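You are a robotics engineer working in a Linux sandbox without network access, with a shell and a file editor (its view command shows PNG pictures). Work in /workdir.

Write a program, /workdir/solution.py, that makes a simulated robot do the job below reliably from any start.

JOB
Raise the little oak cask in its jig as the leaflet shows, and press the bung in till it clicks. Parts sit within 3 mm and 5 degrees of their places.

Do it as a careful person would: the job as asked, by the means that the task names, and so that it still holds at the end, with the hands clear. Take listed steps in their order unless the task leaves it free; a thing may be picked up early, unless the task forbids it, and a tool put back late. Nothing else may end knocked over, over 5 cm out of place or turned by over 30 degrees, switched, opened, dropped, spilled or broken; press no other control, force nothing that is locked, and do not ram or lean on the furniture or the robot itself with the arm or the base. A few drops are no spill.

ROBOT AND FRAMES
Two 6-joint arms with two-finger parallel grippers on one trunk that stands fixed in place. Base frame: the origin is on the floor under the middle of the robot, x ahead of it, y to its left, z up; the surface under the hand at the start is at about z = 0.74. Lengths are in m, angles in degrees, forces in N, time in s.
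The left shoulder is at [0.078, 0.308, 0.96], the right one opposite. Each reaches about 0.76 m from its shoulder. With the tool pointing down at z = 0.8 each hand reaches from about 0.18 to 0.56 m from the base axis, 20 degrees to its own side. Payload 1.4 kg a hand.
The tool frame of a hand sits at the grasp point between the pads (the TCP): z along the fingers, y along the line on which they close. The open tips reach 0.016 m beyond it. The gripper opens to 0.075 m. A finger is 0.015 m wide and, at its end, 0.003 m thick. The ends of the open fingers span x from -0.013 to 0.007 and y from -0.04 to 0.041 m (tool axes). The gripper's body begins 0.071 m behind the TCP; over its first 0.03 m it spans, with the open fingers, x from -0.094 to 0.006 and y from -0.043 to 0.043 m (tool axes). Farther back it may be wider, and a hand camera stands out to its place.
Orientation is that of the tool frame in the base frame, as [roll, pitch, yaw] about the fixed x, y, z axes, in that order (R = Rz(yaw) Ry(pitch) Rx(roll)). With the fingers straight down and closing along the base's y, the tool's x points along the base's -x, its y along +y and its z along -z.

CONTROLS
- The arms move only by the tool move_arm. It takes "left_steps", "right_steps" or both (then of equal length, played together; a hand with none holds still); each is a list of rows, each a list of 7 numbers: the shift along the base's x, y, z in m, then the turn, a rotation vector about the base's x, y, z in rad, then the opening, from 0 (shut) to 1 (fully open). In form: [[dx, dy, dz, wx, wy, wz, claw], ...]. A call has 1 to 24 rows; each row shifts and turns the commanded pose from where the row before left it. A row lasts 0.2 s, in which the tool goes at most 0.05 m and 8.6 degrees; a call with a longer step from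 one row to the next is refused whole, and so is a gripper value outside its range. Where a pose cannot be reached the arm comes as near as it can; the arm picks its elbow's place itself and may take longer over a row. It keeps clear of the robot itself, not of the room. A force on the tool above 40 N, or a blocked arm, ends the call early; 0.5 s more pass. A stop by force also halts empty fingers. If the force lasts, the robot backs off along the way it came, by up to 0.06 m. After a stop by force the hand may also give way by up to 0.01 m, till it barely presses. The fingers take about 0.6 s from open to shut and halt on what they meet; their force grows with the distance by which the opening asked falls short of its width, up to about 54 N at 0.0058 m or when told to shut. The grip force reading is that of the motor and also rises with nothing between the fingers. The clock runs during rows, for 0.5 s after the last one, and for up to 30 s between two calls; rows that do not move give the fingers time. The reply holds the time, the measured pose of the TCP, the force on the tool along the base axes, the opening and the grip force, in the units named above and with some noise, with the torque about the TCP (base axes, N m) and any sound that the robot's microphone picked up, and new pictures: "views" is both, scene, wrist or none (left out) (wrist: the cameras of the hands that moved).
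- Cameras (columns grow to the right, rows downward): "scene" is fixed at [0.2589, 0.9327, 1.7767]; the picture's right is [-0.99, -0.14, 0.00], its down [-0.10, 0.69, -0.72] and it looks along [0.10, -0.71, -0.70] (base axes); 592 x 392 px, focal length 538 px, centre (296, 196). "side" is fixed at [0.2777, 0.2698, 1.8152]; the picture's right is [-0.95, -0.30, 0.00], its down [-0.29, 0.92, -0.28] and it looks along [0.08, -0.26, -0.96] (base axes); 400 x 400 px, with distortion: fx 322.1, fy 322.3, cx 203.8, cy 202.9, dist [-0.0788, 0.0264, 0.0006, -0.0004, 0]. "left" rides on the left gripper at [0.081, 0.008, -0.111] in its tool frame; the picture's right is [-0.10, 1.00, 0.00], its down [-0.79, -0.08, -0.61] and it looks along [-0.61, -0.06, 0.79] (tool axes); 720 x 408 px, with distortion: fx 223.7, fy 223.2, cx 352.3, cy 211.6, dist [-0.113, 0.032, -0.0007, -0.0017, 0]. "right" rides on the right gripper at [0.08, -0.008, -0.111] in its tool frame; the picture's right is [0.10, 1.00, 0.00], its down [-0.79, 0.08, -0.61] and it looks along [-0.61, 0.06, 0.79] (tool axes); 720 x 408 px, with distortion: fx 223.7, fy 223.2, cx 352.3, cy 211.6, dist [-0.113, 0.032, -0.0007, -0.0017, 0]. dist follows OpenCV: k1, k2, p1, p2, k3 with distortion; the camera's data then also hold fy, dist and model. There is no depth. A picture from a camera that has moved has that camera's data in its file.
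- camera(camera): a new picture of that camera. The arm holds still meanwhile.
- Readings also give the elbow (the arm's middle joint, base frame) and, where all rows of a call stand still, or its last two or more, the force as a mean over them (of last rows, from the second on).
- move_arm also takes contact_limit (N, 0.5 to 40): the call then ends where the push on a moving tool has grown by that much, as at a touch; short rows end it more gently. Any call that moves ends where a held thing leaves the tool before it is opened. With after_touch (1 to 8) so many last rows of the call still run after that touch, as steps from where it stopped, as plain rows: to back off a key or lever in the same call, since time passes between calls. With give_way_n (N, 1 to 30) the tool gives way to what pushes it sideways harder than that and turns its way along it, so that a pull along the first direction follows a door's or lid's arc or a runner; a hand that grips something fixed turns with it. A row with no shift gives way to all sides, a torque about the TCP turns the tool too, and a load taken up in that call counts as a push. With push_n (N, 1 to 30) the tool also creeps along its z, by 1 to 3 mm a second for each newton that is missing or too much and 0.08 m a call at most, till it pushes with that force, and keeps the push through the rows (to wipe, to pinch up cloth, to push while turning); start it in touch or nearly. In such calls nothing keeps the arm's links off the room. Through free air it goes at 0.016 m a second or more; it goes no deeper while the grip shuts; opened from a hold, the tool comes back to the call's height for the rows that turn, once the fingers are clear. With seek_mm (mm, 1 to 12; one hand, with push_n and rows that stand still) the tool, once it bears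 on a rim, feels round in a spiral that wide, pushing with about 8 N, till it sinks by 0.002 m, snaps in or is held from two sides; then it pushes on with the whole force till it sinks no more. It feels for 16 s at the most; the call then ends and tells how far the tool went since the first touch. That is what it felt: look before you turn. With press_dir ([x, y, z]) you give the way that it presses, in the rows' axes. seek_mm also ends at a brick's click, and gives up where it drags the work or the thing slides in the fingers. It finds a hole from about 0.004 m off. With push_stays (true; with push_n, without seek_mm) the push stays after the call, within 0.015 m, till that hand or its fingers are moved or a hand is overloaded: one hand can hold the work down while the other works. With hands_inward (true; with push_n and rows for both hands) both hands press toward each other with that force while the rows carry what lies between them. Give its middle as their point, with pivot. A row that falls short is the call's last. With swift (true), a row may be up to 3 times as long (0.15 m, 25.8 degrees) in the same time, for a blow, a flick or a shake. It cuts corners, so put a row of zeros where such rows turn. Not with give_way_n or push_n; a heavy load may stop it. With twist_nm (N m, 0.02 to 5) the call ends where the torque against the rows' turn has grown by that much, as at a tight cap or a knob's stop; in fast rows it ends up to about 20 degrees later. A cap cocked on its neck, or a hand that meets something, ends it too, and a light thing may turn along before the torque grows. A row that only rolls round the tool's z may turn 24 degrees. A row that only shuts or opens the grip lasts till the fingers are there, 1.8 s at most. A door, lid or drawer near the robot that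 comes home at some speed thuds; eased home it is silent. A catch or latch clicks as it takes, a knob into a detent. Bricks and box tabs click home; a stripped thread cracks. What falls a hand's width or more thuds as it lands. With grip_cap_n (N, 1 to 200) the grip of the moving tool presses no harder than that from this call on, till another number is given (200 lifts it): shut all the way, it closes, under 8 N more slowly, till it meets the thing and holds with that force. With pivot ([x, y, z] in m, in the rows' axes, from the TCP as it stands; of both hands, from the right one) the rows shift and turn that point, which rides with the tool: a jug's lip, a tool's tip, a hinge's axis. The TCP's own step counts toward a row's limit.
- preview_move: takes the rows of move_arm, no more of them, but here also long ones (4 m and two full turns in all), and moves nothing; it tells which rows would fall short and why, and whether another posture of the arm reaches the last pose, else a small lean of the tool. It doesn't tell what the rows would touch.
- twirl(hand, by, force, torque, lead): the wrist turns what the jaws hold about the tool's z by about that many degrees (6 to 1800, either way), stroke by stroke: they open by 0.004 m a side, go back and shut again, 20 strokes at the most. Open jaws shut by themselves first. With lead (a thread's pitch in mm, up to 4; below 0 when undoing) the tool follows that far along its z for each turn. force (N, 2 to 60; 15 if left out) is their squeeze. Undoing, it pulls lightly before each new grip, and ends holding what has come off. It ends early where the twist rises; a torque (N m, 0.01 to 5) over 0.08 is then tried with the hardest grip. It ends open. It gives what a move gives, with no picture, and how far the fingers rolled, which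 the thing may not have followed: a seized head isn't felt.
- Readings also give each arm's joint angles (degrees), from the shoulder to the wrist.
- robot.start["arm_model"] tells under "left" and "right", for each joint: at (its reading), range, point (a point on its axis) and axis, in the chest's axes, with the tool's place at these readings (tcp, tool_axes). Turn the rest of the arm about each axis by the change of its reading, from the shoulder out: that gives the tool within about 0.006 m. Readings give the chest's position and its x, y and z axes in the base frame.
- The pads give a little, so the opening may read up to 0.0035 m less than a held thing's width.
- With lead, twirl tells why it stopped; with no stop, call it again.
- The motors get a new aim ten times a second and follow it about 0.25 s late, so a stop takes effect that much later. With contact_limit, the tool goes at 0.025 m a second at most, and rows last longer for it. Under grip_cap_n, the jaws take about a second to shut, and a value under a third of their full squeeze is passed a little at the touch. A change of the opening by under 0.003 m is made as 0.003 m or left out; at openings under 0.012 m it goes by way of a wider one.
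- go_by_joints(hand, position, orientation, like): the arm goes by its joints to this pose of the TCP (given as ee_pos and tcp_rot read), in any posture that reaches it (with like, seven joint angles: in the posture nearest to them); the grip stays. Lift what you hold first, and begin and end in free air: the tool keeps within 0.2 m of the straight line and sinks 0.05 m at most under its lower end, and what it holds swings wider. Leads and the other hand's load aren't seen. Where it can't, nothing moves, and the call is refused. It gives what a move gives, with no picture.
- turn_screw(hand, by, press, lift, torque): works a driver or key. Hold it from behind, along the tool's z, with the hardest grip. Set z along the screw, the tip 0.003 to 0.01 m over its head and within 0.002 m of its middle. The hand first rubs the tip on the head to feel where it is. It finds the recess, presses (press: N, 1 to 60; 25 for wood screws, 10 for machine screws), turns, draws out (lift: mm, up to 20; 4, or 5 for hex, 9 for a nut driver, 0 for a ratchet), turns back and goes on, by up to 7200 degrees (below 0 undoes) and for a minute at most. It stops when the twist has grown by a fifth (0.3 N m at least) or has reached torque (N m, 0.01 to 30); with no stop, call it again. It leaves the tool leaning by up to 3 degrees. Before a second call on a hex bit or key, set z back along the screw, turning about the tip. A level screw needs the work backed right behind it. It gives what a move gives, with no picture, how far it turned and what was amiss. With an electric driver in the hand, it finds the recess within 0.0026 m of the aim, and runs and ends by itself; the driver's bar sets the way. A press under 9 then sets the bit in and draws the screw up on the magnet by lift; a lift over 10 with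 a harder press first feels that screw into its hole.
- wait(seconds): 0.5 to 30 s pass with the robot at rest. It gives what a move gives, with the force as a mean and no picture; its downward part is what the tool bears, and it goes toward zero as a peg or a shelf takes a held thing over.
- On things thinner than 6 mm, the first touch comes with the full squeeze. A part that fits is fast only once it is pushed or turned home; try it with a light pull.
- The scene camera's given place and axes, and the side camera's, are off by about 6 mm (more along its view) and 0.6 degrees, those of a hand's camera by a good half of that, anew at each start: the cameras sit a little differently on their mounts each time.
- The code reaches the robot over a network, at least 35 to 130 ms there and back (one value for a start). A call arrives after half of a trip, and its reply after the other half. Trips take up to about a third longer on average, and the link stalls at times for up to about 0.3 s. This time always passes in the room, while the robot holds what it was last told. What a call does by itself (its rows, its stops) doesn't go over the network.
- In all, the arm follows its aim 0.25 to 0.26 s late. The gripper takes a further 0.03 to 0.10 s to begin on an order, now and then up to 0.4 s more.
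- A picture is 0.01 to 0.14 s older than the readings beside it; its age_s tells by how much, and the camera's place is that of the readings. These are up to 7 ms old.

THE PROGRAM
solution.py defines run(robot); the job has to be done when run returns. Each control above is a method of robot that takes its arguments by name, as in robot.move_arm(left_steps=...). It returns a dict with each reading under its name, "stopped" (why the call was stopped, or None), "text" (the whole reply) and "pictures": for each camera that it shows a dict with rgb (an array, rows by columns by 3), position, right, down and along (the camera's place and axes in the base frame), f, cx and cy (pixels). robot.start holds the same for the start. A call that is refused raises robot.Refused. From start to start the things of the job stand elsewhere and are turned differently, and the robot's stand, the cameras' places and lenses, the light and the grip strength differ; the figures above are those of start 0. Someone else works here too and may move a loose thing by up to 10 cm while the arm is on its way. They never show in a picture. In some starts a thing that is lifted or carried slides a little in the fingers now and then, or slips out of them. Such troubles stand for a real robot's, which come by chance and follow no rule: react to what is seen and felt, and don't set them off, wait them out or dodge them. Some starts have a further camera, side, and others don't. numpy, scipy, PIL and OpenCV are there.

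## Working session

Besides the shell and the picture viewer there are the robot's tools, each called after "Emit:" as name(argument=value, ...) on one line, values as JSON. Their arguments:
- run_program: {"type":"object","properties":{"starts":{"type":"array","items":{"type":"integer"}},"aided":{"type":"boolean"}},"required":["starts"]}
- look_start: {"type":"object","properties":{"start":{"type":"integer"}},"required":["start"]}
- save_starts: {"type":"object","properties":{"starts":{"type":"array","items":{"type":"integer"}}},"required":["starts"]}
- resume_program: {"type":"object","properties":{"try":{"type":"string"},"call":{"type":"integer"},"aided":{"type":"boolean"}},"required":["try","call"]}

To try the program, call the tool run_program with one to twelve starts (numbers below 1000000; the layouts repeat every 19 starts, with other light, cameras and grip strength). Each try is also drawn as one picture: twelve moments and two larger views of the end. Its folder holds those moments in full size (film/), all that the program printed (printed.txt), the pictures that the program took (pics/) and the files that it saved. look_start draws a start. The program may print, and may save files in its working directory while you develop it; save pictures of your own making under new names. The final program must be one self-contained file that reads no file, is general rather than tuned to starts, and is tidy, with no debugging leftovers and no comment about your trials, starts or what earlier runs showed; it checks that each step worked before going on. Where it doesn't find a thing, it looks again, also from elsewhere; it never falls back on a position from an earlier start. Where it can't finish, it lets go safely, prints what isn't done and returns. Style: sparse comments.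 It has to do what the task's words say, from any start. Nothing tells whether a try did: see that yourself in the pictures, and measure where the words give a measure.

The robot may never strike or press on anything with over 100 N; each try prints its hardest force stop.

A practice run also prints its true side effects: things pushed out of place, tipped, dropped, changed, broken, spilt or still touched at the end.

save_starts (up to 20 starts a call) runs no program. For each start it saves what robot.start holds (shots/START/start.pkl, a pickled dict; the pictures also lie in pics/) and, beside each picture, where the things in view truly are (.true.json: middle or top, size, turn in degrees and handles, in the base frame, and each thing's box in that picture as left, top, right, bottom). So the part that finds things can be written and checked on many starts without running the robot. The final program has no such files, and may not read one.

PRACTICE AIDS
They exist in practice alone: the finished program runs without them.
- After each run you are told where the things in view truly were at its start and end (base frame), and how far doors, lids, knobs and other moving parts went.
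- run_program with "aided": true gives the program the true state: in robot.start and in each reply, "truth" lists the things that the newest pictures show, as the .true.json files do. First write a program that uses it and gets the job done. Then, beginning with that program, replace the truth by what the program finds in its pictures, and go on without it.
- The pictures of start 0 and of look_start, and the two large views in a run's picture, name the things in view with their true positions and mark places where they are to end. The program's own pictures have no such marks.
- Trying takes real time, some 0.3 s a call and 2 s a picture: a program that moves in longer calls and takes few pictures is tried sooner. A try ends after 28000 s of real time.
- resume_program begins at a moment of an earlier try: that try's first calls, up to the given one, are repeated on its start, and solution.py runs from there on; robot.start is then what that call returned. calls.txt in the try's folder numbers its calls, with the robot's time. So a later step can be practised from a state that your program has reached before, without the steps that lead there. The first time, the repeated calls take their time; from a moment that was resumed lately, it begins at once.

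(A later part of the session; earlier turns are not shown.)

```bash
cd /workdir; cat src/f_track.py src/g_hand.py src/h_room.py
```

```text
def at_origin(p):
    """Turns a shift and turn about the point p into the same motion about the origin."""
    A = np.eye(6)
    A[:3, 3:] = np.cross(p, np.eye(3)).T
    return A


def both(R):
    return np.kron(np.eye(2), R)


class Filter:
    """Everything that is estimated, as one vector with its covariance."""

    def __init__(self):
        self.x, self.P = np.zeros(0), np.zeros((0, 0))

    def add(self, sigma):
        n, k = len(self.x), len(sigma)
        self.x, self.P = np.pad(self.x, (0, k)), np.pad(self.P, (0, k))
        self.reset(slice(n, n + k), sigma)
        return slice(n, n + k)

    def reset(self, at, sigma, follows=0):
        """Begins some values anew; their errors may follow those of the others."""
        A = np.eye(len(self.x))
        A[at] = follows
        self.x[at], self.P = 0, A @ self.P @ A.T
        self.loosen(at, sigma)

    def loosen(self, at, sigma):
        self.P[at, at] += np.diag(np.square(sigma))

    def fade(self, at, keep, sigma):
        self.x[at] *= keep
        self.P[at] *= keep[:, None]
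        self.P[:, at] *= keep
        self.loosen(at, sigma * np.sqrt(1 - keep ** 2))


class Thing:
    """A part or fixture. Its pose is kept in the frame of what carries it: a hand, the jig or else the room."""

    def __init__(self, est, kind, T, sigma):
        self.est, self.kind, self.mesh = est, kind, MESH[kind]
        self.rest, self.carrier, self.play, self.at = T, None, None, est.add(sigma)
        self.seen, self.shown = 0.0, 0

    @property
    def held(self):
        return isinstance(self.carrier, Arm)

    @property
    def frame(self):
        return self.carrier.T if self.carrier else np.eye(4)

    @property
    def local(self):
        return nudge(self.rest, self.est.x[self.at])

    @property
    def T(self):
        return self.frame @ self.local

    def put(self, T, sigma, carrier=None, follows=None):
        """Sets the pose; its error may follow the motion of something in the room."""
        A = 0 if follows is None else inv(at_origin(T[:3, 3])) @ follows
        self.carrier, self.play = carrier, None
        self.rest = inv(self.frame) @ T
        self.est.reset(self.at, sigma, A)

    def seat(self, T, play, carrier):
        """Takes it to lie in a seat, which it can leave only by the given play."""
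        self.put(T, play, carrier)
        self.play = play

    def shake(self, sigma):
        """Allows for its having moved: about its origin, or while it is held about the pads and the tool's axes."""
        B = at_origin(-self.local[:3, 3] * self.held) * sigma
        self.est.P[self.at, self.at] += B @ B.T

    def stir(self):
        """Allows for what it may have done between two pictures."""
        if self.play is not None:
            self.est.fade(self.at, np.full(6, 0.9), self.play)
        else:
            self.shake(spread(0.15, 0.3) if self.held else spread([0.4, 0.4, 0.1], 0.3))

    def motion(self):
        J = self.carrier.motion() if self.carrier else np.zeros((6, len(self.est.x)))
        J[:, self.at] = at_origin(self.T[:3, 3]) @ both(self.frame[:3, :3])
        return J


class Fingers:
    kind = 'fingers'

    def __init__(self, hand):
        self.mesh, self.T, self.motion = hand_mesh(hand.width), hand.tool(), hand.motion


def pixel_gradient(lens, camera, points, T):
    """How far each edge point moves along its normal for a small motion of its body."""
    X = apply(T, points['X'])
    P = apply(inv(camera), X)
    uv = lens.pixels(P)
    G = np.stack([((lens.pixels(P + 1e-6 * e) - uv) * points['normal']).sum(1) for e in camera[:3, :3]], 1) / 1e-6
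    return np.c_[G, np.cross(X, G)], ((uv - points['uv']) * points['normal']).sum(1)


def suit(tone, uv, normal, step, beside):
    return likeness(sample(tone, uv + beside * normal) - sample(tone, uv - beside * normal), step).mean(-1)


def hunt(picture, camera, mesh, start, half, step=0.003, few=50):
    """The best shift of a mesh on a level plane, up to half each way, and how well it suits the picture there."""
    points = Scene(picture.lens, camera, [(mesh, start)]).outline(0)
    if len(points['X']) < 12:
        return 0.0, start
    points = select(points, np.linspace(0, len(points['X']) - 1, few).astype(int))
    span = np.arange(-half, half + step / 2, step)
    shifts = box(span, span, [0])
    X = apply(inv(camera) @ start, points['X']) + (shifts @ camera[:3, :3])[:, None]
    merit = suit(picture.tone, picture.lens.pixels(X.astype('f4')), points['normal'], points['step'], 2)
    return merit.max(), pose(shifts[merit.argmax()]) @ start


def search(est, hand, picture, things, others=()):
    """Moves the estimate, as far as the first thing's place is in doubt, to where the edges suit the picture best."""
    camera, rng = hand.camera(), np.random.default_rng(0)
    scene = Scene(picture.lens, camera, [(b.mesh, b.T) for b in list(things) + list(others)])
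    motions = [thing.motion() - hand.camera_motion() for thing in things]
    w, U = np.linalg.eigh(motions[0] @ est.P @ motions[0].T)
    basis = est.P @ motions[0].T @ U / np.sqrt(w + 1e-12)
    found = []
    for i, (thing, J) in enumerate(zip(things, motions)):
        points = scene.outline(i, 4.0)
        X = apply(thing.T, points['X'])
        shifts = [J[:3] @ b + np.cross(J[3:] @ b, X) for b in basis.T]
        found.append((apply(inv(camera), X), np.stack(shifts, 1) @ camera[:3, :3], points['normal'], points['step']))
    X, shifts, normal, step = map(np.concatenate, zip(*found))
    if len(X) < 10:
        return 0.0
    tries, width = np.zeros((1, 6)), 1.3
    for count, beside, few in ((3000, 4, 120), (1200, 3, 200), (600, 2, 300), (300, 1.5, 300)):
        k = slice(None, None, len(X) // few + 1)
        tries = np.r_[tries, tries[rng.integers(len(tries), size=count)] + width * rng.normal(size=(count, 6))]
        uv = picture.lens.pixels(X[k] + np.tensordot(tries, shifts[k], (1, 1)))
        tone = cv2.GaussianBlur(picture.tone, (0, 0), beside / 3)
        merit = suit(tone, uv, normal[k], step[k], beside) - 0.002 * (tries ** 2).sum(1)
        tries, width = tries[np.argsort(-merit)[:count // 60]], width * 0.35
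    est.x = est.x + basis @ tries[0]
    return merit.max()


def align(est, hand, picture, things, others=(), rough=False):
    """Corrects the estimate so that the things' edges lie on the picture's; the others only hide them."""
    x0, P = est.x.copy(), est.P
    if rough:
        search(est, hand, picture, things, others)
    for limit in (7, 4, 2.5, 2):
        bodies = list(things) + list(others)
        camera = hand.camera()
        scene = Scene(picture.lens, camera, [(b.mesh, b.T) for b in bodies])
        found, widest = [], 0
        for i, thing in enumerate(things):
            points = scene.outline(i)
            thing.points, thing.shown, thing.seen = points, len(points['X']), 0.0
            if thing.shown > 5:
                J = thing.motion() - hand.camera_motion()
                G = pixel_gradient(picture.lens, camera, points, thing.T)[0]
                doubt = np.sqrt(np.percentile(np.einsum('ni,ij,nj->n', G, J @ P @ J.T, G), 80))
                reach = min(limit, 2 + 2.5 * doubt)
                offset, suits = picture.edges(points, reach)
                thing.seen = np.average(np.minimum(2 * suits, 1) * (np.abs(offset) < 1.3), weights=points['border'] + 0.1)
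                found.append((thing, J, G, offset, suits * np.where(points['lone'], 1, 0.3), reach))
        step, total = np.zeros(len(x0)), np.zeros_like(P)
        for scale in (0.7, 0.4, 0.3):
            total, pull = np.zeros_like(P), np.zeros(len(x0))
            for thing, J, G, offset, weight, reach in found:
                w = weight / (1 + ((offset - G @ (J @ step)) / (scale * reach)) ** 2) ** 2 / (0.5 + 0.15 * reach) ** 2
                A = at_origin(thing.T[:3, 3]) * spread(0.12, 0.1)
                H = G.T @ (G * w[:, None])
                soften = inv(np.eye(6) + H @ A @ A.T)
                total += J.T @ soften @ H @ J
                pull += J.T @ soften @ G.T @ (w * offset)
            step = np.linalg.solve(np.eye(len(x0)) + P @ total, P @ pull + x0 - est.x)
        est.x = est.x + step
    after = np.linalg.solve(np.eye(len(x0)) + P @ total, P)
    est.P = (after + after.T) / 2
SAG = np.array([0, 0.04, 0, 0.22, 0.18, 0])
LONGEST_TAP = np.array([1, 0.8, 0.9, 1, 1.2, 1.5])
STIFFNESS, LONGEST_LEAD = np.radians([80, 80, 80, 10, 10, 10]), 10.5
SLOP = np.array([0.09, 0.07, 0.07, 0.1, 0.08, 0.1])


class Hand(Arm):
    """An arm whose true place is learnt from its camera: joint offsets, sag, its stand and the camera's seat."""

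    def __init__(self, robot, name, est):
        super().__init__(robot, name)
        self.est, self.held = est, None
        self.mount = inv(self.aim) @ camera_pose(robot.start['pictures'][name])
        self.offset, self.sag, self.slop, self.stand, self.tip, self.seat = (est.add(np.array(sigma)) for sigma in (
            [0.6, 0.9, 0.6, 3, 1.5, 3], [0, 0.04, 0.06, 0.15, 0.12, 0], SLOP,
            spread([13, 4, 5], [0.3, 0.8, 0]), spread(1, 0), spread(2.6, 0.3)))
        cube = apply(self.mount, box((-0.012, 0.012), (-0.012, 0.012), (-0.024, 0)))
        self.body = BODY + [Solid(cube)]

    def read(self, reply):
        before = self.motor
        super().read(reply)
        moved = np.maximum(np.abs(self.motor - before) - 0.1, 0)
        self.est.fade(self.slop, np.exp(-moved / 15 - moved.sum() / 60 - 0.01), SLOP)

    def errors(self):
        """What is to be added to the joint angles, and the poses that go before and after the chain."""
        x, foot = self.est.x, pose(self.chain.point[0])
        angles = x[self.offset] + x[self.slop] + (SAG + x[self.sag]) * self.torque(self.q)
        return angles, foot @ twist(x[self.stand]) @ inv(foot), twist(x[self.tip])

    def tool(self, q=None):
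        angles, before, after = self.errors()
        return before @ self.chain.fk((self.q if q is None else q) + angles) @ after

    T = property(tool)

    def solve(self, T):
        angles, before, after = self.errors()
        return self.chain.ik(inv(before) @ T @ inv(after)) - angles

    def camera(self):
        return self.tool() @ self.mount @ twist(self.est.x[self.seat])

    def motion(self):
        """How the tool moves with each estimated value."""
        J, T = np.zeros((6, len(self.est.x))), self.tool()
        angles, before, _ = self.errors()
        joints = at_origin(before[:3, 3]) @ both(before[:3, :3]) @ self.chain.jacobian(self.q + angles, np.zeros(3))
        J[:, self.offset] = J[:, self.slop] = joints
        J[:, self.sag] = joints * self.torque(self.q)
        J[:, self.stand], J[:, self.tip] = at_origin(self.chain.point[0]), at_origin(T[:3, 3]) @ both(T[:3, :3])
        return J

    def camera_motion(self):
        J, T = self.motion(), self.camera()
        J[:, self.seat] = at_origin(T[:3, 3]) @ both(T[:3, :3])
        return J

    def through(self, *poses, step=0.008, **options):
        """Goes along straight lines from pose to pose, in rows of about that length."""
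        path = []
        for a, b in zip((self.tool(),) + poses, poses):
            v = gap(a, b)
            path += list(self.solve(nudge(a, v * eased(int(max(norm(v[:3]) / step, norm(v[3:]) / 0.04)) + 2)[:, None])))
        if self.chain.margin(np.array(path)).min() < 0.3:
            raise Halted('a pose was out of reach')
        self.follow(path, **options)

    def rise(self, height):
        """Goes straight up, tipping the tool away from the shoulder as far as the arm's reach calls for."""
        side = np.cross(self.T[:3, 3] - self.chain.point[0], (0, 0, 1))
        tools = nudge(raised(self.T, height), np.outer(np.radians(range(0, 25, 2)), np.r_[0, 0, 0, side / norm(side)]))
        q = self.solve(tools)
        self.through(tools[np.argmax((self.chain.margin(q) > 1) & (q[:, 2] > 28))])

    def bear(self, at, force):
        """Presses straight down at a point: the shoulder drives, and the other joints only take their share."""
        angles, before, _ = self.errors()
        lever = np.degrees(-self.chain.jacobian(self.q + angles, apply(inv(before), at))[2])
        lead = self.lead(self.motor, np.eye(6)[1] * (force > 0)) + force * lever / STIFFNESS
        self.send([self.motor + np.clip(lead, -LONGEST_LEAD, LONGEST_LEAD)] * 3)

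    def trim(self, goal, weights, at=np.eye(4), tries=7):
        """Taps the joints till the weighted miss of a frame that rides with the tool is below one.

        Returns the number of taps.
        """
        choices = (np.arange(1, 64)[:, None] >> np.arange(6)) & 1
        for taps in range(tries):
            miss = gap(self.T @ at, goal)
            if norm(miss[:3]) > 0.014 or norm(miss[3:]) > np.radians(4):
                self.through(goal @ inv(at))
                return taps + 1
            miss = weights @ miss
            J = weights @ self.chain.jacobian(self.q, (self.chain.fk(self.q) @ at)[:3, 3])
            A = J * choices[:, None]
            steps = np.linalg.solve(A.transpose(0, 2, 1) @ A + 0.2 * np.eye(6), (miss @ A)[..., None])[..., 0]
            scatter = choices * (SCATTER + 0.15 * np.abs(steps)) * norm(J, axis=0)
            left = norm(miss - steps @ J.T, axis=1)
            cost = np.where(left < 0.75 * norm(miss), left ** 2 + 0.5 * (scatter ** 2).sum(1), np.inf)
            if norm(miss) < 1 or cost.min() == np.inf:
                return taps
            step = steps[cost.argmin()] * choices[cost.argmin()]
            self.tap(step / max(np.abs(step / LONGEST_TAP).max(), 1))
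        return tries


def eased(count):
    t = np.linspace(0, 1, count + 1)[1:]
    return 0.5 * t + 0.5 * t * t * (3 - 2 * t)
class Solid:
    """A convex piece of the hand or of what it holds, in the tool's frame."""

    def __init__(self, points):
        hull = ConvexHull(points)
        self.corners = hull.points[hull.vertices]
        self.planes = np.unique(hull.equations.round(5), axis=0).astype('f4')
        self.middle = self.corners.mean(0)
        self.size = norm(self.corners - self.middle, axis=1).max()

    def distance(self, tools, points, far, floor):
        """How far it is from the floor and from the points at each pose of the tool; below zero it cuts them."""
        out = np.minimum((tools[:, 2, :3] @ self.corners.T).min(1) + tools[:, 2, 3] - floor, far)
        middle = tools[:, :3, :3] @ self.middle + tools[:, :3, 3]
        i, j = np.nonzero(cdist(middle, points) < self.size + far)
        local = np.einsum('nab,na->nb', tools[i, :3, :3], points[j] - tools[i, :3, 3])
        np.minimum.at(out, i, (local @ self.planes[:, :3].T + self.planes[:, 3]).max(1))
        return out


def finger_solids(width, first=0):
    outline = finger_outline(width)
    return [Solid(outline[a:b].reshape(-1, 3) * (1, side, 1)) for a, b in [(0, 3), (2, 4), (3, 5)][first:]
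            for side in (1, -1)]


BODY = [Solid(box(*np.array(spans) * MM)) for spans in [
    ((-94, 13), (-57, 57), (-105, -57)), ((-82, -6), (-40, 40), (-215, -105)), ((-10, 88), (-14, 14), (-127, -111))]]


def crust(things):
    """Points on the things, about 5 mm apart, for the hand to keep clear of."""
    points = np.vstack([apply(t.T, t.mesh.dots) for t in things] + [np.zeros((1, 3))])
    return points[points[:, 2] > TABLE_Z + 0.006]


def clearance(solids, tools, points, far=0.03, floor=TABLE_Z):
    tools = np.reshape(tools, (-1, 4, 4))
    return np.min([s.distance(tools, points, far, floor) for s in solids], 0)


def skeleton(chain, q):
    """Points along the forearm, the hand and its camera."""
    T, joints, _ = chain.frames(q)
    ends = [joints[..., 2, :], joints[..., 3, :]] + [T[..., :3, :3] @ p + T[..., :3, 3] for p in np.array(
        [(-0.044, 0, -0.19), (-0.044, 0, -0.08), (0, 0, -0.02), (0.05, 0, -0.118)])]
    return np.stack([a + (b - a) * t for a, b in zip(ends, ends[1:]) for t in (0.25, 0.5, 0.75, 1)], -2)


def between(a, b, step):
    n = int(np.ceil(np.abs(b - a).max() / step)) + 1
    return a + (b - a) * np.linspace(0, 1, n + 1)[1:, None]
```

```bash
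cd /workdir; cat src/i_bench.py src/j_move.py src/k_grip.py
```

```text
KIT = {'jig': 1, 'rack': 2, 'head': 1, 'bottom': 1, 'small hoop': 2, 'large hoop': 2, 'bung': 1}
LOOSE = ('head', 'bottom', 'small hoop', 'large hoop', 'bung')
YAWS = {'jig': range(-40, 50, 20), 'rack': (-3, 0, 3)}


def rib_turn(picture, camera, T):
    """The turn that lines the bottom up with the way its rib and grain run in the picture."""
    span = np.arange(-27, 28) * MM
    X = box(span, span, [0.026]).reshape(len(span), len(span), 3)
    gx, gy = np.gradient(sample(picture.tone, picture.lens.pixels(apply(inv(camera) @ T, X)))[..., 0])
    return np.angle(((gx + 1j * gy) ** 2)[norm(X[..., :2], axis=2) < 0.027].sum(), deg=True) / 2


def in_sight(picture, camera, thing):
    """Whether the thing lies in the picture and shows a fair part of its outline."""
    inside = picture.lens.inside(picture.lens.pixels(apply(inv(camera) @ thing.T, thing.mesh.dots)), 2)
    alone = Scene(picture.lens, camera, [(thing.mesh, thing.T)]).outline(0)
    return inside.mean() > 0.8 and thing.shown > max(0.4 * len(alone['X']), 10)


class Failed(Exception):
    """The job cannot go on."""


class Setback(Exception):
    """A step has not worked out, but may be tried again."""


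class Bench:
    """Both hands and all things on the table, as far as they are known."""

    def __init__(self, robot):
        self.est, self.things = Filter(), []
        self.left, self.right = Hand(robot, 'left', self.est), Hand(robot, 'right', self.est)

    def other(self, hand):
        return self.left if hand is self.right else self.right

    def all(self, kind):
        return [thing for thing in self.things if thing.kind == kind]

    def hiding(self, hand, things=()):
        return [Fingers(hand), Fingers(self.other(hand))] + [t for t in self.things if t not in things]

    def look(self, hand, rough=False):
        """Takes a picture and brings everything in it up to date."""
        picture = hand.photo()
        self.update(hand, picture, self.things, rough)
        return picture

    def watch(self, hand, *things):
        """Looks, allowing that these things, and what the hand holds, may have moved."""
        things = [t for t in (hand.held,) + things if t]
        for thing in things:
            thing.stir()
        picture = self.look(hand)
        for thing in things:
            if thing.seen < 0.65 and thing.shown > 15:
                self.regain(hand, picture, thing, spread([3, 0.7, 3], [2, 4, 2]) if thing.held else spread(2, 3))
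        return picture

    def regain(self, hand, picture, thing, sigma):
        """Takes it that a thing has moved by about that much, if this explains the picture better."""
        saved = self.est.x.copy(), self.est.P.copy(), thing.seen, thing.shown
        thing.shake(sigma)
        self.update(hand, picture, [thing], rough=True)
        if thing.seen < max(saved[2] + 0.1, 0.45) or thing.shown < 0.6 * saved[3]:
            self.est.x, self.est.P, thing.seen, thing.shown = saved
        else:
            note('regained', thing.kind, saved[2], thing.seen, (self.est.x - saved[0])[thing.at] / spread(1, 1))

    def update(self, hand, picture, things, rough=False):
        align(self.est, hand, picture, things, self.hiding(hand, things), rough)

    def vacant(self, mesh, T):
        """Whether a thing could lie there, given the others on the table."""
        own = ConvexHull(apply(T, mesh.dots)[:, :2])
        for other in self.things:
            if not other.held:
                inside = (apply(other.T, other.mesh.dots)[:, :2] @ own.equations[:, :2].T + own.equations[:, 2]).max(1)
                if inside.min() < -0.012 or norm((other.T - T)[:2, 3]) < 0.04:
                    return False
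        return True

    def find(self, hand, picture, kind, around, tiles):
        """Looks for a thing of that kind on the table near a place."""
        camera, mesh = hand.camera(), STOCKED if kind == 'rack' else MESH[kind]
        height = TABLE_Z + JIG_HEIGHT * (kind == 'jig')
        offsets = box(*[(np.arange(n) - (n - 1) / 2) * 0.11 for n in tiles], [0])
        found = [hunt(picture, camera, mesh, pose(np.r_[around, height] + offset, turn('z', yaw)), 0.055)
                 for offset in offsets for yaw in YAWS.get(kind, [0])]
        found = [T for merit, T in sorted(found, key=lambda f: -f[0]) if merit > 0.33 and self.vacant(mesh, T)]
        for T in found[:3]:
            yaws = range(-8, 9, 2) if kind in YAWS else [rib_turn(picture, camera, T) if kind == 'bottom' else 0]
            T = max((hunt(picture, camera, mesh, T @ pose(R=turn('z', yaw)), 0.004, 0.001, 200) for yaw in yaws),
                    key=lambda f: f[0])[1]
            options = [('long rack', PITCH / 2), ('long rack', -PITCH / 2), ('short rack', 0)]
            for name, shift in options if kind == 'rack' else [(kind, 0)]:
                saved = self.est.x.copy(), self.est.P.copy()
                new = self.suppose(name, T @ pose((0, shift, 0)))
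                self.update(hand, picture, new + self.things)
                in_view = all(in_sight(picture, hand.camera(), t) for t in new)
                if in_view and min(t.seen for t in new) > (0.45 if kind == 'rack' else 0.6):
                    self.things += new
                    return True
                self.est.x, self.est.P = saved
                if not in_view:
                    break
        return False

    def suppose(self, kind, T):
        things = [Thing(self.est, kind, T, spread([40, 40, 0], [0, 0, 5]))]
        for slot in SLOTS.get(kind, []):
            things.append(Thing(self.est, 'stave', T @ slot, np.zeros(6)))
            things[-1].put(T @ slot, spread([1, 1, 0.2], [0.3, 0.6, 2]), follows=things[0].motion())
        return things

    def missing(self):
        return [kind for kind, count in KIT.items() if sum(kind in t.kind for t in self.things) < count]

    def scan(self, hand, picture, y):
        """Adds the parts of the kit that a picture shows."""
        align(self.est, hand, picture, [Fingers(hand)], rough=True)
        if self.things:
            self.update(hand, picture, self.things, rough=True)
            self.things = [t for t in self.things if t.kind not in LOOSE or t.carrier or t.seen > 0.3
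                           or not in_sight(picture, hand.camera(), t)]
        for kind in self.missing():
            while kind in self.missing() and self.find(hand, picture, kind, (0.47, y), (4, 3)):
                pass
            if not self.things:
                return
ROOM = 0.018


def grasp(top, yaw, lean, depth):
    """Tool pose with the pads centred on the point top and reaching that far below it."""
    outline = finger_outline(0)
    corners = np.r_[outline[2::-1, 0], outline[:3, 1]] @ downward(0, lean).T
    edge = np.vstack([np.linspace(a, b, 30) for a, b in zip(corners, corners[1:])])
    level = edge[:, 2].min() + depth
    touching = edge[edge[:, 2] <= level, 0]
    return pose(top, turn('z', yaw)) @ pose((-(touching.min() + touching.max()) / 2, 0, -level), downward(0, lean))


class Mover(Bench):
    """Plans and makes the moves through free air."""

    def obstacles(self, but=None):
        return crust([t for t in self.things if t is not but and not t.held])

    def strain(self, hand, tools, width, points, tight=0.005):
        """How awkward each tool pose is: near the end of the arm's reach or near things. Infinite if it cannot be."""
        shape, tools = tools.shape[:-2], tools.reshape(-1, 4, 4)
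        q = hand.solve(tools)
        slack = np.nan_to_num([(hand.chain.margin(q) - 2) / 10, (q[:, 2] - 26) / 28, (78 - abs(q[:, 4] - 90)) / 25,
                               q[:, 0] * 0 + 1, q[:, 0] * 0 + 1], nan=-1)
        ok = slack.min(0) > 0
        if ok.any():
            slack[3, ok] = clearance(finger_solids(width), tools[ok], points, tight) / tight
            slack[4, ok] = (clearance(hand.body, tools[ok], points, 0.02) - 0.004) / 0.014
        cost = (np.maximum(1 - slack, 0) ** 2).sum(0) + 0.05 * ((q[:, 4] - 90) ** 2 + 0.3 * q[:, 5] ** 2) / 50 ** 2
        return np.where(slack.min(0) > 0, cost, np.inf).reshape(shape)

    def route(self, hand, goal):
        """Postures to pass through so that the hand and its load keep clear of everything."""
        solids = hand.body + finger_solids(max(hand.width, hand.opening))
        if hand.held:
            solids.append(Solid(apply(hand.held.local, hand.held.mesh.dots)))
        points, other = self.obstacles(), self.other(hand)
        bones, ends, rng = skeleton(other.chain, other.q), np.array([hand.q, goal]), np.random.default_rng(0)

        def room(path):
            apart = cdist(skeleton(hand.chain, path).reshape(-1, 3), bones).reshape(len(path), -1).min(1)
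            return np.minimum(clearance(solids, hand.tool(path), points, ROOM + 0.002, TABLE_Z + 0.022), apart - 0.11)

        def free(a, b, wanted):
            path = between(a, b, 1.5)
            need = (at_ends - 0.002 + 0.0007 * np.abs(path[:, None] - ends).max(2)).min(1)
            return (room(path) > np.minimum(need, wanted)).all()

        def exits(q, wanted):
            moves = rng.uniform(-1, 1, (300, 6)) * [0.09, 0.08, 0.08, 0.25, 0.25, 0.25] + [-0.06, 0, 0.07, 0, 0, 0]
            tools = nudge(hand.tool(q), moves * rng.uniform(0.15, 1.5, (300, 1)))
            near = hand.solve(tools)
            near = np.r_[[q], near[(hand.chain.margin(near) > 3) & (near[:, 2] > 26) & (tools[:, 0, 3] > 0.24)][:90]]
            return near[room(near) > wanted][:30]

        at_ends = room(ends)
        for wanted in ROOM, 0.7 * ROOM, 0.45 * ROOM:
            if free(*ends, wanted):
                return ends
            nodes = np.vstack([ends] + [exits(q, wanted) for q in ends])
            length, tried = cdist(*[nodes * [2, 2, 1.5, 1, 1, 0.5]] * 2) + 8, np.eye(len(nodes), dtype=bool)
            for _ in range(400):
                way, before = [1], dijkstra(length, indices=0, return_predecessors=True)[1]
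                while way[0] > 0:
                    way.insert(0, before[way[0]])
                if way[0] < 0:
                    break
                for a, b in zip(way, way[1:]):
                    if not (tried[a, b] or free(nodes[a], nodes[b], wanted)):
                        length[a, b] = length[b, a] = np.inf
                        break
                    tried[a, b] = True
                else:
                    return nodes[way]
        raise Halted('no clear way')

    def travel(self, hand, T, **options):
        goal = hand.solve(T)
        if hand.chain.margin(goal) < 1:
            raise Halted('a pose was out of reach')
        way, path = self.route(hand, goal), []
        for a, b in zip(way, way[1:]):
            if np.abs(b - a).max() > 0:
                length = norm(np.diff(hand.tool(between(a, b, 3))[:, :3, 3], axis=0), axis=1).sum()
                path += list(a + (b - a) * eased(int(max(length / 0.028, np.abs(b - a).max() / 5.5)) + 3)[:, None])
        if path:
            hand.follow(path, **options)

    def park(self, hand):
        shoulder = hand.chain.point[0]
        T = pose(shoulder + (0.25, 0.4 * shoulder[1], 0.1), downward(60 * shoulder[1], 12))
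        if norm(gap(hand.tool(), T)[:3]) > 0.05:
            self.travel(hand, T, rest=0)

    def view(self, hand, at, distance, heading=0, elevation=60):
        """Goes to where the hand's camera has a clear sight of a point, from about that direction."""
        options = box(range(-90, 91, 10), range(35, 86, 5), (12, 20, 28), np.array([0.85, 1, 1.15]) * distance)
        tools = np.array([pose(at - d * downward(h, 90 - e)[:, 2], downward(h, 90 - e - up)) for h, e, up, d in options])
        tools = tools @ pose(-hand.mount[:3, 3])
        wanted = (((options - (heading, elevation, 20, distance)) / (60, 25, 25, 0.4 * distance)) ** 2).sum(1)
        cost = wanted + self.strain(hand, tools, OPEN, self.obstacles(), 0.025)
        self.travel(hand, tools[cost.argmin()])

    def inspect(self, hand, x, y, distance, turn_by, elevation):
        self.view(hand, np.array([x, y, TABLE_Z]), distance, turn_by + 90 * (y - hand.chain.point[0, 1]), elevation)
        self.scan(hand, hand.photo(), y)

    def survey(self, thorough=True):
        """Looks the table over till the whole kit is found, from other sides where the first looks do not do."""
        for hand in self.left, self.right:
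            self.park(hand)
        for turn_by, elevation, x in (0, 62, 0.45), (20, 72, 0.5), (-20, 60, 0.4), (0, 80, 0.58):
            for hand, places in (self.right, (-0.06, -0.26, -0.44)), (self.left, (0.02, 0.18, 0.33)):
                for y in places:
                    if thorough or self.missing():
                        self.inspect(hand, x, y, 0.42, turn_by, elevation)
                self.park(hand)
            thorough = False
        if self.missing():
            raise Failed('could not find: ' + ', '.join(self.missing()))

    def seek(self, hand, thing):
        """Finds a thing again that is no longer where it was."""
        if thing.kind == 'stave':
            self.view(hand, thing.T[:3, 3] + (0, 0, 0.06), 0.3, 0, 50)
            self.watch(hand, thing)
            if thing.seen < 0.6:
                raise Failed('a stave has got away')
            return
        self.things.remove(thing)
        for turn_by, elevation in (0, 68), (25, 60), (-25, 75):
            if self.missing():
                self.inspect(hand, *thing.T[:2, 3], 0.36, turn_by, elevation)
        if self.missing():
            self.survey(False)
class Ways:
    """Ways out of a seat: for each, a few poses of the thing from seated to free, and its drawback."""

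    def __init__(self, poses, drawback=0):
        self.poses, self.drawback = np.array(poses), np.zeros(len(poses)) + drawback


def level_ways(yaws, *heights):
    return Ways([[pose((0, 0, h * MM), turn('z', yaw)) for h in heights] for yaw in yaws])


def within(T, shift_mm, turn_deg):
    """Weights that make a miss of the given size along the axes of T count as one."""
    return both(T[:3, :3].T) / spread(shift_mm, turn_deg)[:, None]


def offset(seat, T):
    """Shift in mm and turn in degrees of a pose against its seat, along the seat's axes."""
    return gap(np.eye(4), inv(seat) @ T) / spread(1, 1)


def slant(seat, T):
    return np.degrees(np.arccos(min(seat[:3, 2] @ T[:3, 2], 1)))


def footing(thing):
    """The pose that a thing has in the fingers; they draw a stave upright that leans in its rack."""
    T = thing.T
    lean = offset(pose(R=turn('z', np.degrees(np.arctan2(T[1, 0], T[0, 0])))), T)[4]
    return T @ pose(R=turn('y', -lean)) if thing.kind == 'stave' and 2 < abs(lean) < 15 else T


class Hold:
    """How a kind of thing is held: the possible tool poses on it, the opening to come with, and the squeeze."""

    def __init__(self, grips, drawback, opening, width, force, leeway=2):
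        self.grips, self.drawback = np.array(grips), np.array(drawback)
        self.opening, self.width, self.force, self.leeway = opening * MM, width * MM, force, leeway


class Handler(Mover):
    """Takes things up, sets them down and presses on them."""

    def effort(self, hand, seat, ways, grips, opening, points):
        """For each grip, the strain of the best of the ways, and which way that is."""
        cost = self.strain(hand, (seat @ ways.poses)[:, :, None] @ grips, opening, points).max(1)
        cost += ways.drawback[:, None]
        return cost.min(0), cost.argmin(0)

    def settle(self, hand, goal, tolerance, things, rounds=3):
        """Looks and trims till the held thing, or else the tool, is at goal()."""
        for turns in range(rounds + 1):
            self.watch(hand, *things)
            if turns == rounds or not hand.trim(goal(), tolerance, hand.held.local if hand.held else np.eye(4)):
                return

    def lower(self, hand, goal, stairs, things=()):
        """Brings the held thing down to goal(stair) stair by stair, setting it right on each."""
        thing = hand.held
        for stair, tolerance, rounds in stairs:
            if norm(gap(thing.T, goal(stair))[:3]) > 0.014:
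                hand.through(goal(stair) @ inv(thing.local))
            self.settle(hand, lambda: goal(stair), within(goal(stair), tolerance, [1.3, 1.3, 2]), things, rounds)
            note('stair', stair, offset(goal(stair), thing.T), thing.seen)
            self.make_sure(hand)

    def take(self, hand, thing, way, grip, hold):
        """Grips a thing and lifts it along a way."""
        hand.opening = min(hold.opening + 2 * norm(((footing(thing) - thing.T) @ grip)[:3, 3]), OPEN)
        self.travel(hand, footing(thing) @ way[2] @ grip)
        self.watch(hand, thing)
        for T, tolerance, rounds in (way[1], [4, 4, 6], 1), (way[0], [1.8, 1.8, hold.leeway], 3):
            if thing.seen < 0.4:
                hand.through(footing(thing) @ way[2] @ grip)
                self.seek(hand, thing)
                raise Setback('it has been moved')
            hand.through(footing(thing) @ T @ grip)
            self.settle(hand, lambda: footing(thing) @ T @ grip, within(thing.T, tolerance, 2.5), [thing], rounds)
        home = thing.home = footing(thing)
        miss = offset(hand.T, home @ way[0] @ grip) * [1, 0, 1, 0, 1, 0]
        if norm(miss[:3]) > 2 + hold.leeway:
            hand.through(home @ way[2] @ grip)
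            raise Setback('the fingers do not get to their place')
        hand.relax()
        hand.held, hand.hold, hand.lost = thing, hold, False
        hand.fingers(0, grip_cap_n=hold.force)
        hand.fingers(0)
        note('grip', thing.kind, miss, hand.width)
        thing.put(hand.T @ twist(miss * spread(1, 1)) @ inv(grip), np.zeros(6), hand)
        thing.shake(spread([1.5, 0.7, 1], [1.5, 1.5, 2]))
        self.make_sure(hand)
        hand.through(home @ way[1] @ inv(thing.local))
        self.check(hand)
        if offset(home @ way[1], thing.T)[2] < -12 or offset(thing.T, hand.T)[2] - grip[2, 3] / MM > 1.5 + hold.leeway:
            hand.through(home @ way[0] @ inv(thing.local))
            self.release(hand, spread(2, 2))
            hand.through(home @ way[2] @ grip)
            raise Setback('it is jammed, or barely in the fingers')
        hand.through(home @ way[2] @ inv(thing.local))

    def check(self, hand):
        thing = hand.held
        thing.shake(spread(0.5, 1))
        self.watch(hand)
        note('held', thing.kind, thing.seen, thing.shown, hand.width, gap(np.eye(4), inv(thing.local)) / spread(1, 1))
        self.make_sure(hand)

    def holds(self, hand):
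        return not hand.lost and abs(hand.width - hand.hold.width) < 0.0035 and hand.held.seen > 0.35

    def make_sure(self, hand):
        if not self.holds(hand):
            raise Setback('it is not in the fingers as it should be')

    def release(self, hand, sigma):
        thing = hand.held
        hand.relax()
        hand.fingers(hand.hold.opening)
        hand.held = None
        thing.put(thing.T, sigma, follows=thing.motion())

    def touch(self, spot, yaws, things):
        """Sets the shut fingertips just above a spot, given by spot(), and returns the hand."""
        tips = np.array([grasp(np.zeros(3), yaw, lean, 0) for yaw, lean in box(yaws, range(15, 51, 5))])
        ways, hands = level_ways([0], 5, 30), [self.left, self.right]
        cost = np.array([self.effort(h, pose(spot()), ways, tips, 0, self.obstacles())[0] for h in hands])
        if cost.min() == np.inf:
            raise Failed('a part that has to be pressed is out of reach')
        hand, tip = hands[cost.min(1).argmin()], tips[cost.min(0).argmin()]
        note('touch', hand.name, cost.min(), np.degrees(np.arccos(-tip[2, 2])))
        self.park(self.other(hand))
        hand.fingers(0, grip_cap_n=54)
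        self.travel(hand, raised(pose(spot()), 0.025) @ tip)
        self.watch(hand, *things)
        hand.through(raised(pose(spot()), 0.006) @ tip)
        self.settle(hand, lambda: raised(pose(spot()), 0.003) @ tip, within(np.eye(4), [1, 1, 2.5], 4), things, 2)
        return hand

    def recover(self):
        """After a setback, lifts what a hand still holds, and finds again what it has lost."""
        for hand in self.left, self.right:
            thing = hand.held
            if thing and self.holds(hand):
                hand.rise(0.03)
            elif thing:
                self.release(hand, spread(5, 5))
                note('dropped', thing.kind, thing.T[:3, 3] * 1000, thing.home[:3, 3] * 1000)
                thing.put(thing.home, spread([3, 3, 0.2], [2, 3, 4]))
                hand.rise(0.04)
                self.seek(hand, thing)
```

```bash
cd /workdir; cat src/l_job.py
```

```text
AROUND = range(0, 360, 10)
ORDER = [20, 60, 340, 300, 260, 100, 220, 140, 180]
# Height of each part's seat above the jig's floor, in mm.
SEATS = {'foot hoop': 0, 'bottom': -4, 'waist hoop': 36, 'chest hoop': 90, 'top hoop': 124, 'head': 132}
# Radius and height of the rim on which a part may be pressed, and how far above its seat it may hang.
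RIMS = {'foot hoop': (53, 16, 12), 'bottom': (0, 34, 6), 'waist hoop': (58, 14, 10), 'chest hoop': (58, 14, 50),
        'top hoop': (53.5, 16, 16), 'head': (16, 29, 8)}
STAIRS = {'foot hoop': [(48, [2, 2, 5], 1), (17, [1, 1, 3], 2)], 'bottom': [(14, [1.5, 1.5, 3], 1)],
          'waist hoop': [(15, [1, 1, 3], 2)]}
FLAT_PLAY, STAVE_PLAY = spread([0.9, 0.9, 0.1], [0.1, 0.1, 1.5]), spread([1, 1, 0.1], [1, 1, 2])


def pinch(radius, height, depth, leeway=2):
    options = box((90, -90), range(10, 51, 5))
    return Hold([grasp((radius * MM, 0, height * MM), side, lean, depth * MM) for side, lean in options],
                0.1 * ((options[:, 1] - 25) / 20) ** 2, 20, 1.2, 54, leeway)


def across(top, depth, opening, width, force, leans, sides=(90, -90)):
    options = box(sides, leans)
    return Hold([grasp(np.array(top) * MM, side, lean, depth * MM) for side, lean in options],
                0.1 * ((options[:, 1] - 25) / 20) ** 2, opening, width, force)


STAVE = across((-0.6, 0, 140), 13, 28, 8.7, 35, range(20, 55, 3))
PARTS = {
    'foot hoop': ('small hoop', pinch(53, 16, 11)),
    'bottom': ('bottom', across((0, 0, 34), 11, 75, 63, 30, range(10, 51, 5), (0, 180))),
    'waist hoop': ('large hoop', pinch(58, 14, 9.5)),
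    'chest hoop': ('large hoop', pinch(58, 14, 6, 1)),
    'top hoop': ('small hoop', pinch(53, 16, 6, 1)),
    'head': ('head', across((0, 0, 29), 11, 60, 39.3, 30, range(15, 46, 5))),
    'bung': ('bung', across((0, 0, 28), 12, 50, 26.4, 15, range(22, 35, 3))),
}


def about(point_mm, R):
    return pose(np.array(point_mm) * MM, R) @ pose(-np.array(point_mm) * MM)


def rack_ways():
    """A stave jams if its top is pulled aside before it has risen; the pads alone may be askew."""
    tilts = {(-1.5, -1, 0): 0, (-1.2, 1, 6): 0.2}
    options = list(product(tilts, (0, 3, 6, 9)))
    return Ways([[pose((0, 0, h * MM), turn('y', tilt)) @ about((0, 0, 134), turn('y', askew))
                  for h, tilt in zip((0, 22, 55), row)] for row, askew in options],
                [tilts[row] + (askew / 7) ** 2 for row, askew in options])


def in_ring(out, along, up, roll=0, tilt=0):
    """A stave's pose against its slot, in mm and degrees."""
    swing = pose((-RING, 0, 0), turn('z', np.degrees(along * MM / RING)))
    return swing @ pose((RING + out * MM, 0, up * MM), turn('xy', (-roll, tilt)))


def neighbours(azimuth):
    """Whether the slots on either side are filled before this one."""
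    return [(azimuth + step) % 360 in ORDER[:ORDER.index(azimuth)] for step in (-40, 40)]


def slot_ways(azimuth):
    """Ways into a slot of the ring, keeping away from the neighbours that stand by then."""
    right, left = neighbours(azimuth)
    away, last = right - left, right and left
    sides = [-1, 0, 1] if not (right or left) else sorted({0, away})
    rolls = sorted({(s * a + 0.4 * away, s * b) for s in sides for a, b in ((0, 0), (0, 7), (2, 10), (4, 14), (6, 16))})
    tilts = [(0.3, 3), (0.3, 7)] if last else [(0, 0), (0, 6), (-1.5, -4)] + [(-3, -9)] * (not away)
    poses, drawback = [], []
    for (roll, high_roll), (tilt, high_tilt) in product(rolls, tilts):
        roll -= away * 0.36 * min(tilt, 0)
        poses.append([in_ring(0, 0, 5, roll, tilt),
                      in_ring(1 if last else -1, 3 * away, 24, roll + 0.15 * (high_roll - roll), tilt + last),
                      in_ring(4 if last else -2, 9 * away, 62, high_roll, high_tilt)])
        drawback.append((roll / 6) ** 2 + (tilt / 4) ** 2 + (abs(high_roll) + abs(high_tilt)) / 150)
    return Ways(poses, drawback)


class Cooper(Handler):
    def __init__(self, robot):
        super().__init__(robot)
        self.fitted = {}

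    @property
    def ring(self):
        return {azimuth: self.fitted[azimuth] for azimuth in ORDER if azimuth in self.fitted}

    @property
    def jig(self):
        return self.all('jig')[0]

    def spare(self, kind):
        return [thing for thing in self.all(kind) if not thing.carrier]

    def seat(self, name):
        if name == 'bung':
            return self.fitted['head'].T @ pose((0, 0, 0.014))
        return self.jig.T @ pose((0, 0, SEATS[name] * MM))

    def fetch(self, things, hold, ways_out, seat, ways_in, bias=lambda thing: 0):
        """Chooses a thing, a hand and a grip that suit both the taking and the placing, and takes the thing up."""
        plans = []
        for hand in self.left, self.right:
            if hand.held:
                return hand
        for hand in self.left, self.right:
            placing = self.effort(hand, seat, ways_in, hold.grips, hold.opening, self.obstacles())[0] + hold.drawback
            grips = hold.grips[np.isfinite(placing)]
            for thing in things if len(grips) else []:
                taking, ways = self.effort(hand, footing(thing), ways_out, grips, hold.opening, self.obstacles(thing))
                cost = taking + placing[np.isfinite(placing)] + bias(thing)
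                plans.append((cost.min(), hand, thing, ways_out.poses[ways[cost.argmin()]], grips[cost.argmin()]))
        cost, hand, thing, way, grip = min(plans, key=lambda plan: plan[0], default=[np.inf] * 5)
        if cost == np.inf:
            raise Failed('no way to take a part to its place')
        note('plan', cost, hand.name, thing.kind, thing.T[:2, 3] * 1000, 'lean', np.degrees(np.arccos(-grip[2, 2])), offset(np.eye(4), way[0])[3:])
        self.park(self.other(hand))
        self.take(hand, thing, way, grip, hold)
        return hand

    def bring(self, hand, seat, ways):
        """Carries the held thing to the mouth of the best way into its seat, and returns that way."""
        thing, hold, way = hand.held, hand.hold, None
        for _ in range(3):
            cost, best = self.effort(hand, seat(), ways, inv(thing.local)[None], hold.opening, self.obstacles())
            if way is not None and cost > 0.7 * self.effort(
                    hand, seat(), Ways([way]), inv(thing.local)[None], hold.opening, self.obstacles())[0] - 0.3:
                break
            way = ways.poses[best[0]]
            note('way', cost, *[offset(np.eye(4), T)[3:] for T in way], hand.solve(seat() @ way @ inv(thing.local))[:, 2])
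            self.travel(hand, seat() @ way[-1] @ inv(thing.local))
            self.check(hand)
        return way

    def carry(self, name, lowest, highest):
        """Takes a round part and holds it above its seat. Returns the hand and the turn that the part is to have."""
        (kind, hold), yaws = PARTS[name], (0, 180) if name == 'bottom' else AROUND
        ways = level_ways(yaws, lowest, (lowest + highest) / 2, highest)
        hand = self.fetch(self.spare(kind), hold, level_ways(yaws, 0, 18, 45), self.seat(name), ways,
                          lambda thing: name in ('foot hoop', 'waist hoop') and thing.T[1, 3] < 0)
        return hand, pose(R=self.bring(hand, lambda: self.seat(name), ways)[0, :3, :3])

    def let_go(self, hand, name, seat, play, rise, things=()):
        """Lets the held part fall into its seat and looks at it there."""
        thing = hand.held
        self.release(hand, play)
        thing.seat(seat, play, self.jig)
        self.fitted[name] = thing
        hand.rise(rise)
        self.watch(hand, thing, *things)
        note('let go', thing.kind, thing.seen, thing.shown, offset(seat, thing.T))

    def lay(self, name):
        """Lays a hoop or the bottom in the jig."""
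        stairs = STAIRS[name] + [(3, [0.6, 0.6, 2.5], 2)]
        hand, yaw = self.carry(name, 2, stairs[0][0] + 20)
        self.lower(hand, lambda up: self.seat(name) @ raised(yaw, up * MM), stairs)
        self.let_go(hand, name, self.seat(name) @ yaw, FLAT_PLAY, 0.035 + stairs[0][0] * MM / 2)

    def sits(self, name):
        thing, seat = self.fitted[name], self.seat(name)
        miss = offset(seat, thing.T)
        return thing.seen > 0.45 and norm(miss[:2]) < 3 and abs(miss[2]) < 1.6 and slant(seat, thing.T) < 2

    def slot(self, azimuth):
        return self.jig.T @ pose(polar(RING, azimuth), turn('z', azimuth))

    def prospects(self, azimuth):
        """For each spare stave, how hard the later slots are to fill with the others."""
        staves, later = self.spare('stave'), ORDER[ORDER.index(azimuth) + 1:]
        cost, points = np.full((len(later), len(staves)), 3.0), crust([self.jig])
        for hand in self.left, self.right:
            taking = np.array([self.effort(hand, footing(t), rack_ways(), STAVE.grips, 0.02, points)[0] for t in staves])
            for row, slot in zip(cost, later):
                placing = self.effort(hand, self.slot(slot), slot_ways(slot), STAVE.grips, 0.02, points)[0]
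                row[:] = np.minimum(row, (taking + placing).min(1))
        others = (np.delete(cost, k, 1) for k in range(len(staves)))
        return {t: rest[linear_sum_assignment(rest)].sum() for t, rest in zip(staves, others)}

    def stand(self, azimuth):
        def seat():
            return self.slot(azimuth)

        def groove():
            hoop, bottom = (offset(seat(), t.T)[0] + RING / MM for t in floor)
            return seat() @ in_ring(min((hoop + bottom) / 2 + 0.2, hoop + 0.5), -0.2 * wrap(azimuth) / 40, 0)

        floor = [self.fitted[name] for name in ('foot hoop', 'bottom')]
        near = [t for name, t in self.fitted.items() if name in PARTS or abs(wrap(name - azimuth)) == 40]
        ways, away = slot_ways(azimuth), -np.diff(np.array(neighbours(azimuth), int))[0]
        prospects = {} if self.left.held or self.right.held else self.prospects(azimuth)
        hand = self.fetch(self.spare('stave'), STAVE, rack_ways(), seat(), ways, prospects.get)
        thing = hand.held
        way = self.bring(hand, seat, ways)
        hand.through(groove() @ way[1] @ inv(thing.local))
        self.lower(hand, lambda up: groove() @ in_ring(0, 0.8 * away * (up > 10), up - 5) @ way[0],
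                   [(21, [0.7, 1, 2.5], 3), (13, [1, 1.3, 2.5], 1), (6, [1.2, 1, 3], 1)], near)
        note('floor', offset(seat(), groove())[:2], *[offset(self.jig.T, t.T)[:3] for t in floor])
        miss = offset(seat(), thing.T)
        if miss[2] > 13 or norm(miss[:2]) > 5:
            raise Setback('the stave does not go into the groove')
        self.let_go(hand, azimuth, groove(), STAVE_PLAY, 0.022, near)
        if thing.seen < 0.4 or abs(offset(seat(), thing.T)[2]) > 10:
            raise Failed('a stave does not stand in its place')

    def girth(self, height, radius):
        """Points on the outside of the staves at that height, in the jig's frame."""
        arc = np.array([polar(radius, a) + (0, 0, height) for a in (-13, 13)]) * MM - (RING, 0, 0)
        return np.vstack([apply(inv(self.jig.T) @ self.ring[a].T, arc) for a in sorted(self.ring)]) * (1, 1, 0)

    def crown(self, height=140, radius=51):
        """Level pose on the staves' tops, in the middle of the smallest circle round them at that height, and its radius."""
        middles = box(np.arange(-4, 4.1, 0.1), np.arange(-4, 4.1, 0.1), [0]) * MM
        radii = cdist(middles, self.girth(height, radius)) / MM
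        best = np.exp((radii - radius) / 0.7).sum(1).argmin()
        return self.jig.T @ pose(middles[best] + (0, 0, STAVE_HEIGHT)), radii[best].max()

    def leans(self, tag):
        note('leans', tag, norm(self.girth(140, 51), axis=1).reshape(-1, 2).mean(1) / MM - 51, offset(self.jig.T, self.crown()[0])[:2],
             self.crown()[1], self.crown(124, 53.4)[1], np.array([self.ring[a].seen for a in sorted(self.ring)]))

    def hoop(self, name):
        """Slips a hoop over the staves' tops, its far side first, and lets it fall onto its ledge."""
        def goal(stair):
            out, up, tilt = stair
            return self.crown()[0] @ yaw @ pose((out * MM, 0, up * MM)) @ about((55, 0, 0), turn('y', -tilt))

        staves = list(self.ring.values())
        hand, yaw = self.carry(name, 137 - SEATS[name], 165 - SEATS[name])
        for _ in range(2):
            self.watch(hand, *staves)
        self.leans('before')
        if name == 'chest hoop':
            self.lower(hand, goal, [((0, 5, 0), [1, 1, 2.5], 2), ((0, -5, 0), [1, 1, 1.5], 2)], staves)
            self.leans('around')
            for _ in range(5):
                if self.crown(124, 53.4)[1] < 55.8:
                    break
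                points = self.girth(140, 51).reshape(-1, 2, 3).mean(1)
                worst = points[norm(points, axis=1).argmax()]
                aside = self.jig.T @ pose(-worst / norm(worst) * 0.0055 + (0, 0, STAVE_HEIGHT - 0.005)) @ yaw
                self.lower(hand, lambda _: aside, [(0, [1, 1, 1.5], 1)], staves)
                self.leans('pushed')
            self.lower(hand, goal, [((0.8, -6, 0), [0.8, 0.8, 1.5], 2)], staves)
        else:
            self.lower(hand, goal, [((-1.5, 9, 3), [0.8, 0.7, 2], 2), ((-1.5, 2.5, 3), [0.8, 0.6, 1.3], 2),
                                    ((1.5, 2, 3), [0.8, 0.6, 1.3], 2), ((0.8, -4, 1.5), [0.8, 0.8, 1.5], 2),
                                    ((0.3, -7, 0.5), [1, 1, 1.5], 1)], staves)
        self.leans('last')
        self.let_go(hand, name, self.seat(name) @ yaw, FLAT_PLAY, 0.03, staves)

    def examine(self, name):
        """Looks at a fitted part from farther off, and finds out how it lies if it is not in its seat."""
        thing, seat = self.fitted[name], self.seat(name)
        hand = min(self.left, self.right, key=lambda h: norm((h.T - seat)[:3, 3]))
        self.view(hand, seat[:3, 3] + (0, 0, 0.02), 0.17, 90 * (seat[1, 3] - hand.chain.point[0, 1]), 45)
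        picture = self.watch(hand, thing, *self.ring.values())
        if thing.seen < 0.65:
            room = RIMS[name][2] / 2
            thing.put(seat @ pose((0, 0, room * MM), thing.local[:3, :3]), spread([1.5, 1.5, 0.7 * room], [4, 4, 0]), self.jig)
            self.update(hand, picture, [thing], rough=True)
        note('examined', name, thing.seen, thing.shown, offset(seat, thing.T)[:3], slant(seat, thing.T))

    def bed(self, name):
        """Makes sure that a part sits. One that hangs askew is pressed at its highest point, stroking outwards."""
        def spot():
            return thing.T[:3, 3] + thing.T[:3, 2] * height * MM + out * radius * MM

        thing, (radius, height, _) = self.fitted[name], RIMS[name]
        if thing.seen > 0.75 and self.sits(name):
            return
        for _ in range(4):
            self.examine(name)
            if self.sits(name):
                thing.seat(thing.T, FLAT_PLAY, self.jig)
                return
            out = np.array([0, 0, 1]) - thing.T[:3, 2] * thing.T[2, 2]
            out /= norm(out)
            bearing = np.degrees(np.arctan2(out[1], out[0]))
            hand = self.touch(spot, bearing + np.array([-120, -90, -60, 60, 90, 120]), [thing])
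            hand.through(raised(hand.T, -0.01), pose(polar(0.004 * ('hoop' in name), bearing)) @ raised(hand.T, -0.018))
            hand.rise(0.045)
        raise Failed(f'the {name} does not sit in its place')

    def close(self, name):
        """Lays the head in the cask's mouth."""
        hand, yaw = self.carry(name, 2, 32)
        self.lower(hand, lambda up: self.crown()[0] @ raised(yaw, (up - 8) * MM),
                   [(13, [1, 1, 2.5], 2), (4, [1, 1, 2], 1)], [*self.ring.values(), self.fitted['top hoop']])
        self.let_go(hand, name, self.crown()[0] @ raised(yaw, -0.008), FLAT_PLAY, 0.03)

    def stop(self, name):
        """Sets the bung in its hole and, still holding it upright, presses harder and harder till it clicks."""
        head = self.fitted['head']
        hand, yaw = self.carry(name, 6, 40)
        bung, hand.heard = hand.held, ''
        self.lower(hand, lambda up: self.seat(name) @ raised(yaw, up * MM),
                   [(22, [1.5, 1.5, 3], 1), (14, [0.8, 0.8, 2], 2)], [head])
        hand.fingers(0, grip_cap_n=35)
        with suppress(Halted):
            for force in range(3, 28, 2):
                hand.bear(apply(bung.T, (0, 0, 0.022)), force)
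                note('press', force, hand.reply[hand.name + '_ft_force'], hand.T[:3, 3] * 1000, hand.motor, hand.heard)
                if hand.clicked():
                    break
            hand.bear(apply(bung.T, (0, 0, 0.022)), 0)
        if hand.clicked():
            self.let_go(hand, name, self.seat(name) @ yaw, FLAT_PLAY, 0.03, [head])
            return
        self.release(hand, spread(1, 1))
        bung.put(raised(self.seat(name), 0.006) @ yaw, spread([1.5, 1.5, 2], [6, 6, 0]))
        hand.rise(0.03)
        self.update(hand, self.watch(hand, head), [bung], rough=True)
        raise Setback('the bung has not clicked')

    def attempt(self, step, name):
        for tries in range(5):
            try:
                if tries:
                    self.recover()
                if name not in self.fitted or step == self.bed:
                    step(name)
                return
            except (Halted, Setback) as trouble:
                note('setback', str(trouble))
        raise Failed('too many setbacks')

    def steps(self):
        yield self.survey, ()
        for name in STAIRS:
            yield self.attempt, (self.lay, name)
            yield self.attempt, (self.bed, name)
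        for azimuth in ORDER:
            yield self.attempt, (self.stand, azimuth)
        for step, name in (self.hoop, 'chest hoop'), (self.hoop, 'top hoop'), (self.close, 'head'):
            yield self.attempt, (step, name)
            yield self.attempt, (self.bed, name)
        yield self.attempt, (self.stop, 'bung')
        yield self.park, (self.right,)
        yield self.park, (self.left,)
```

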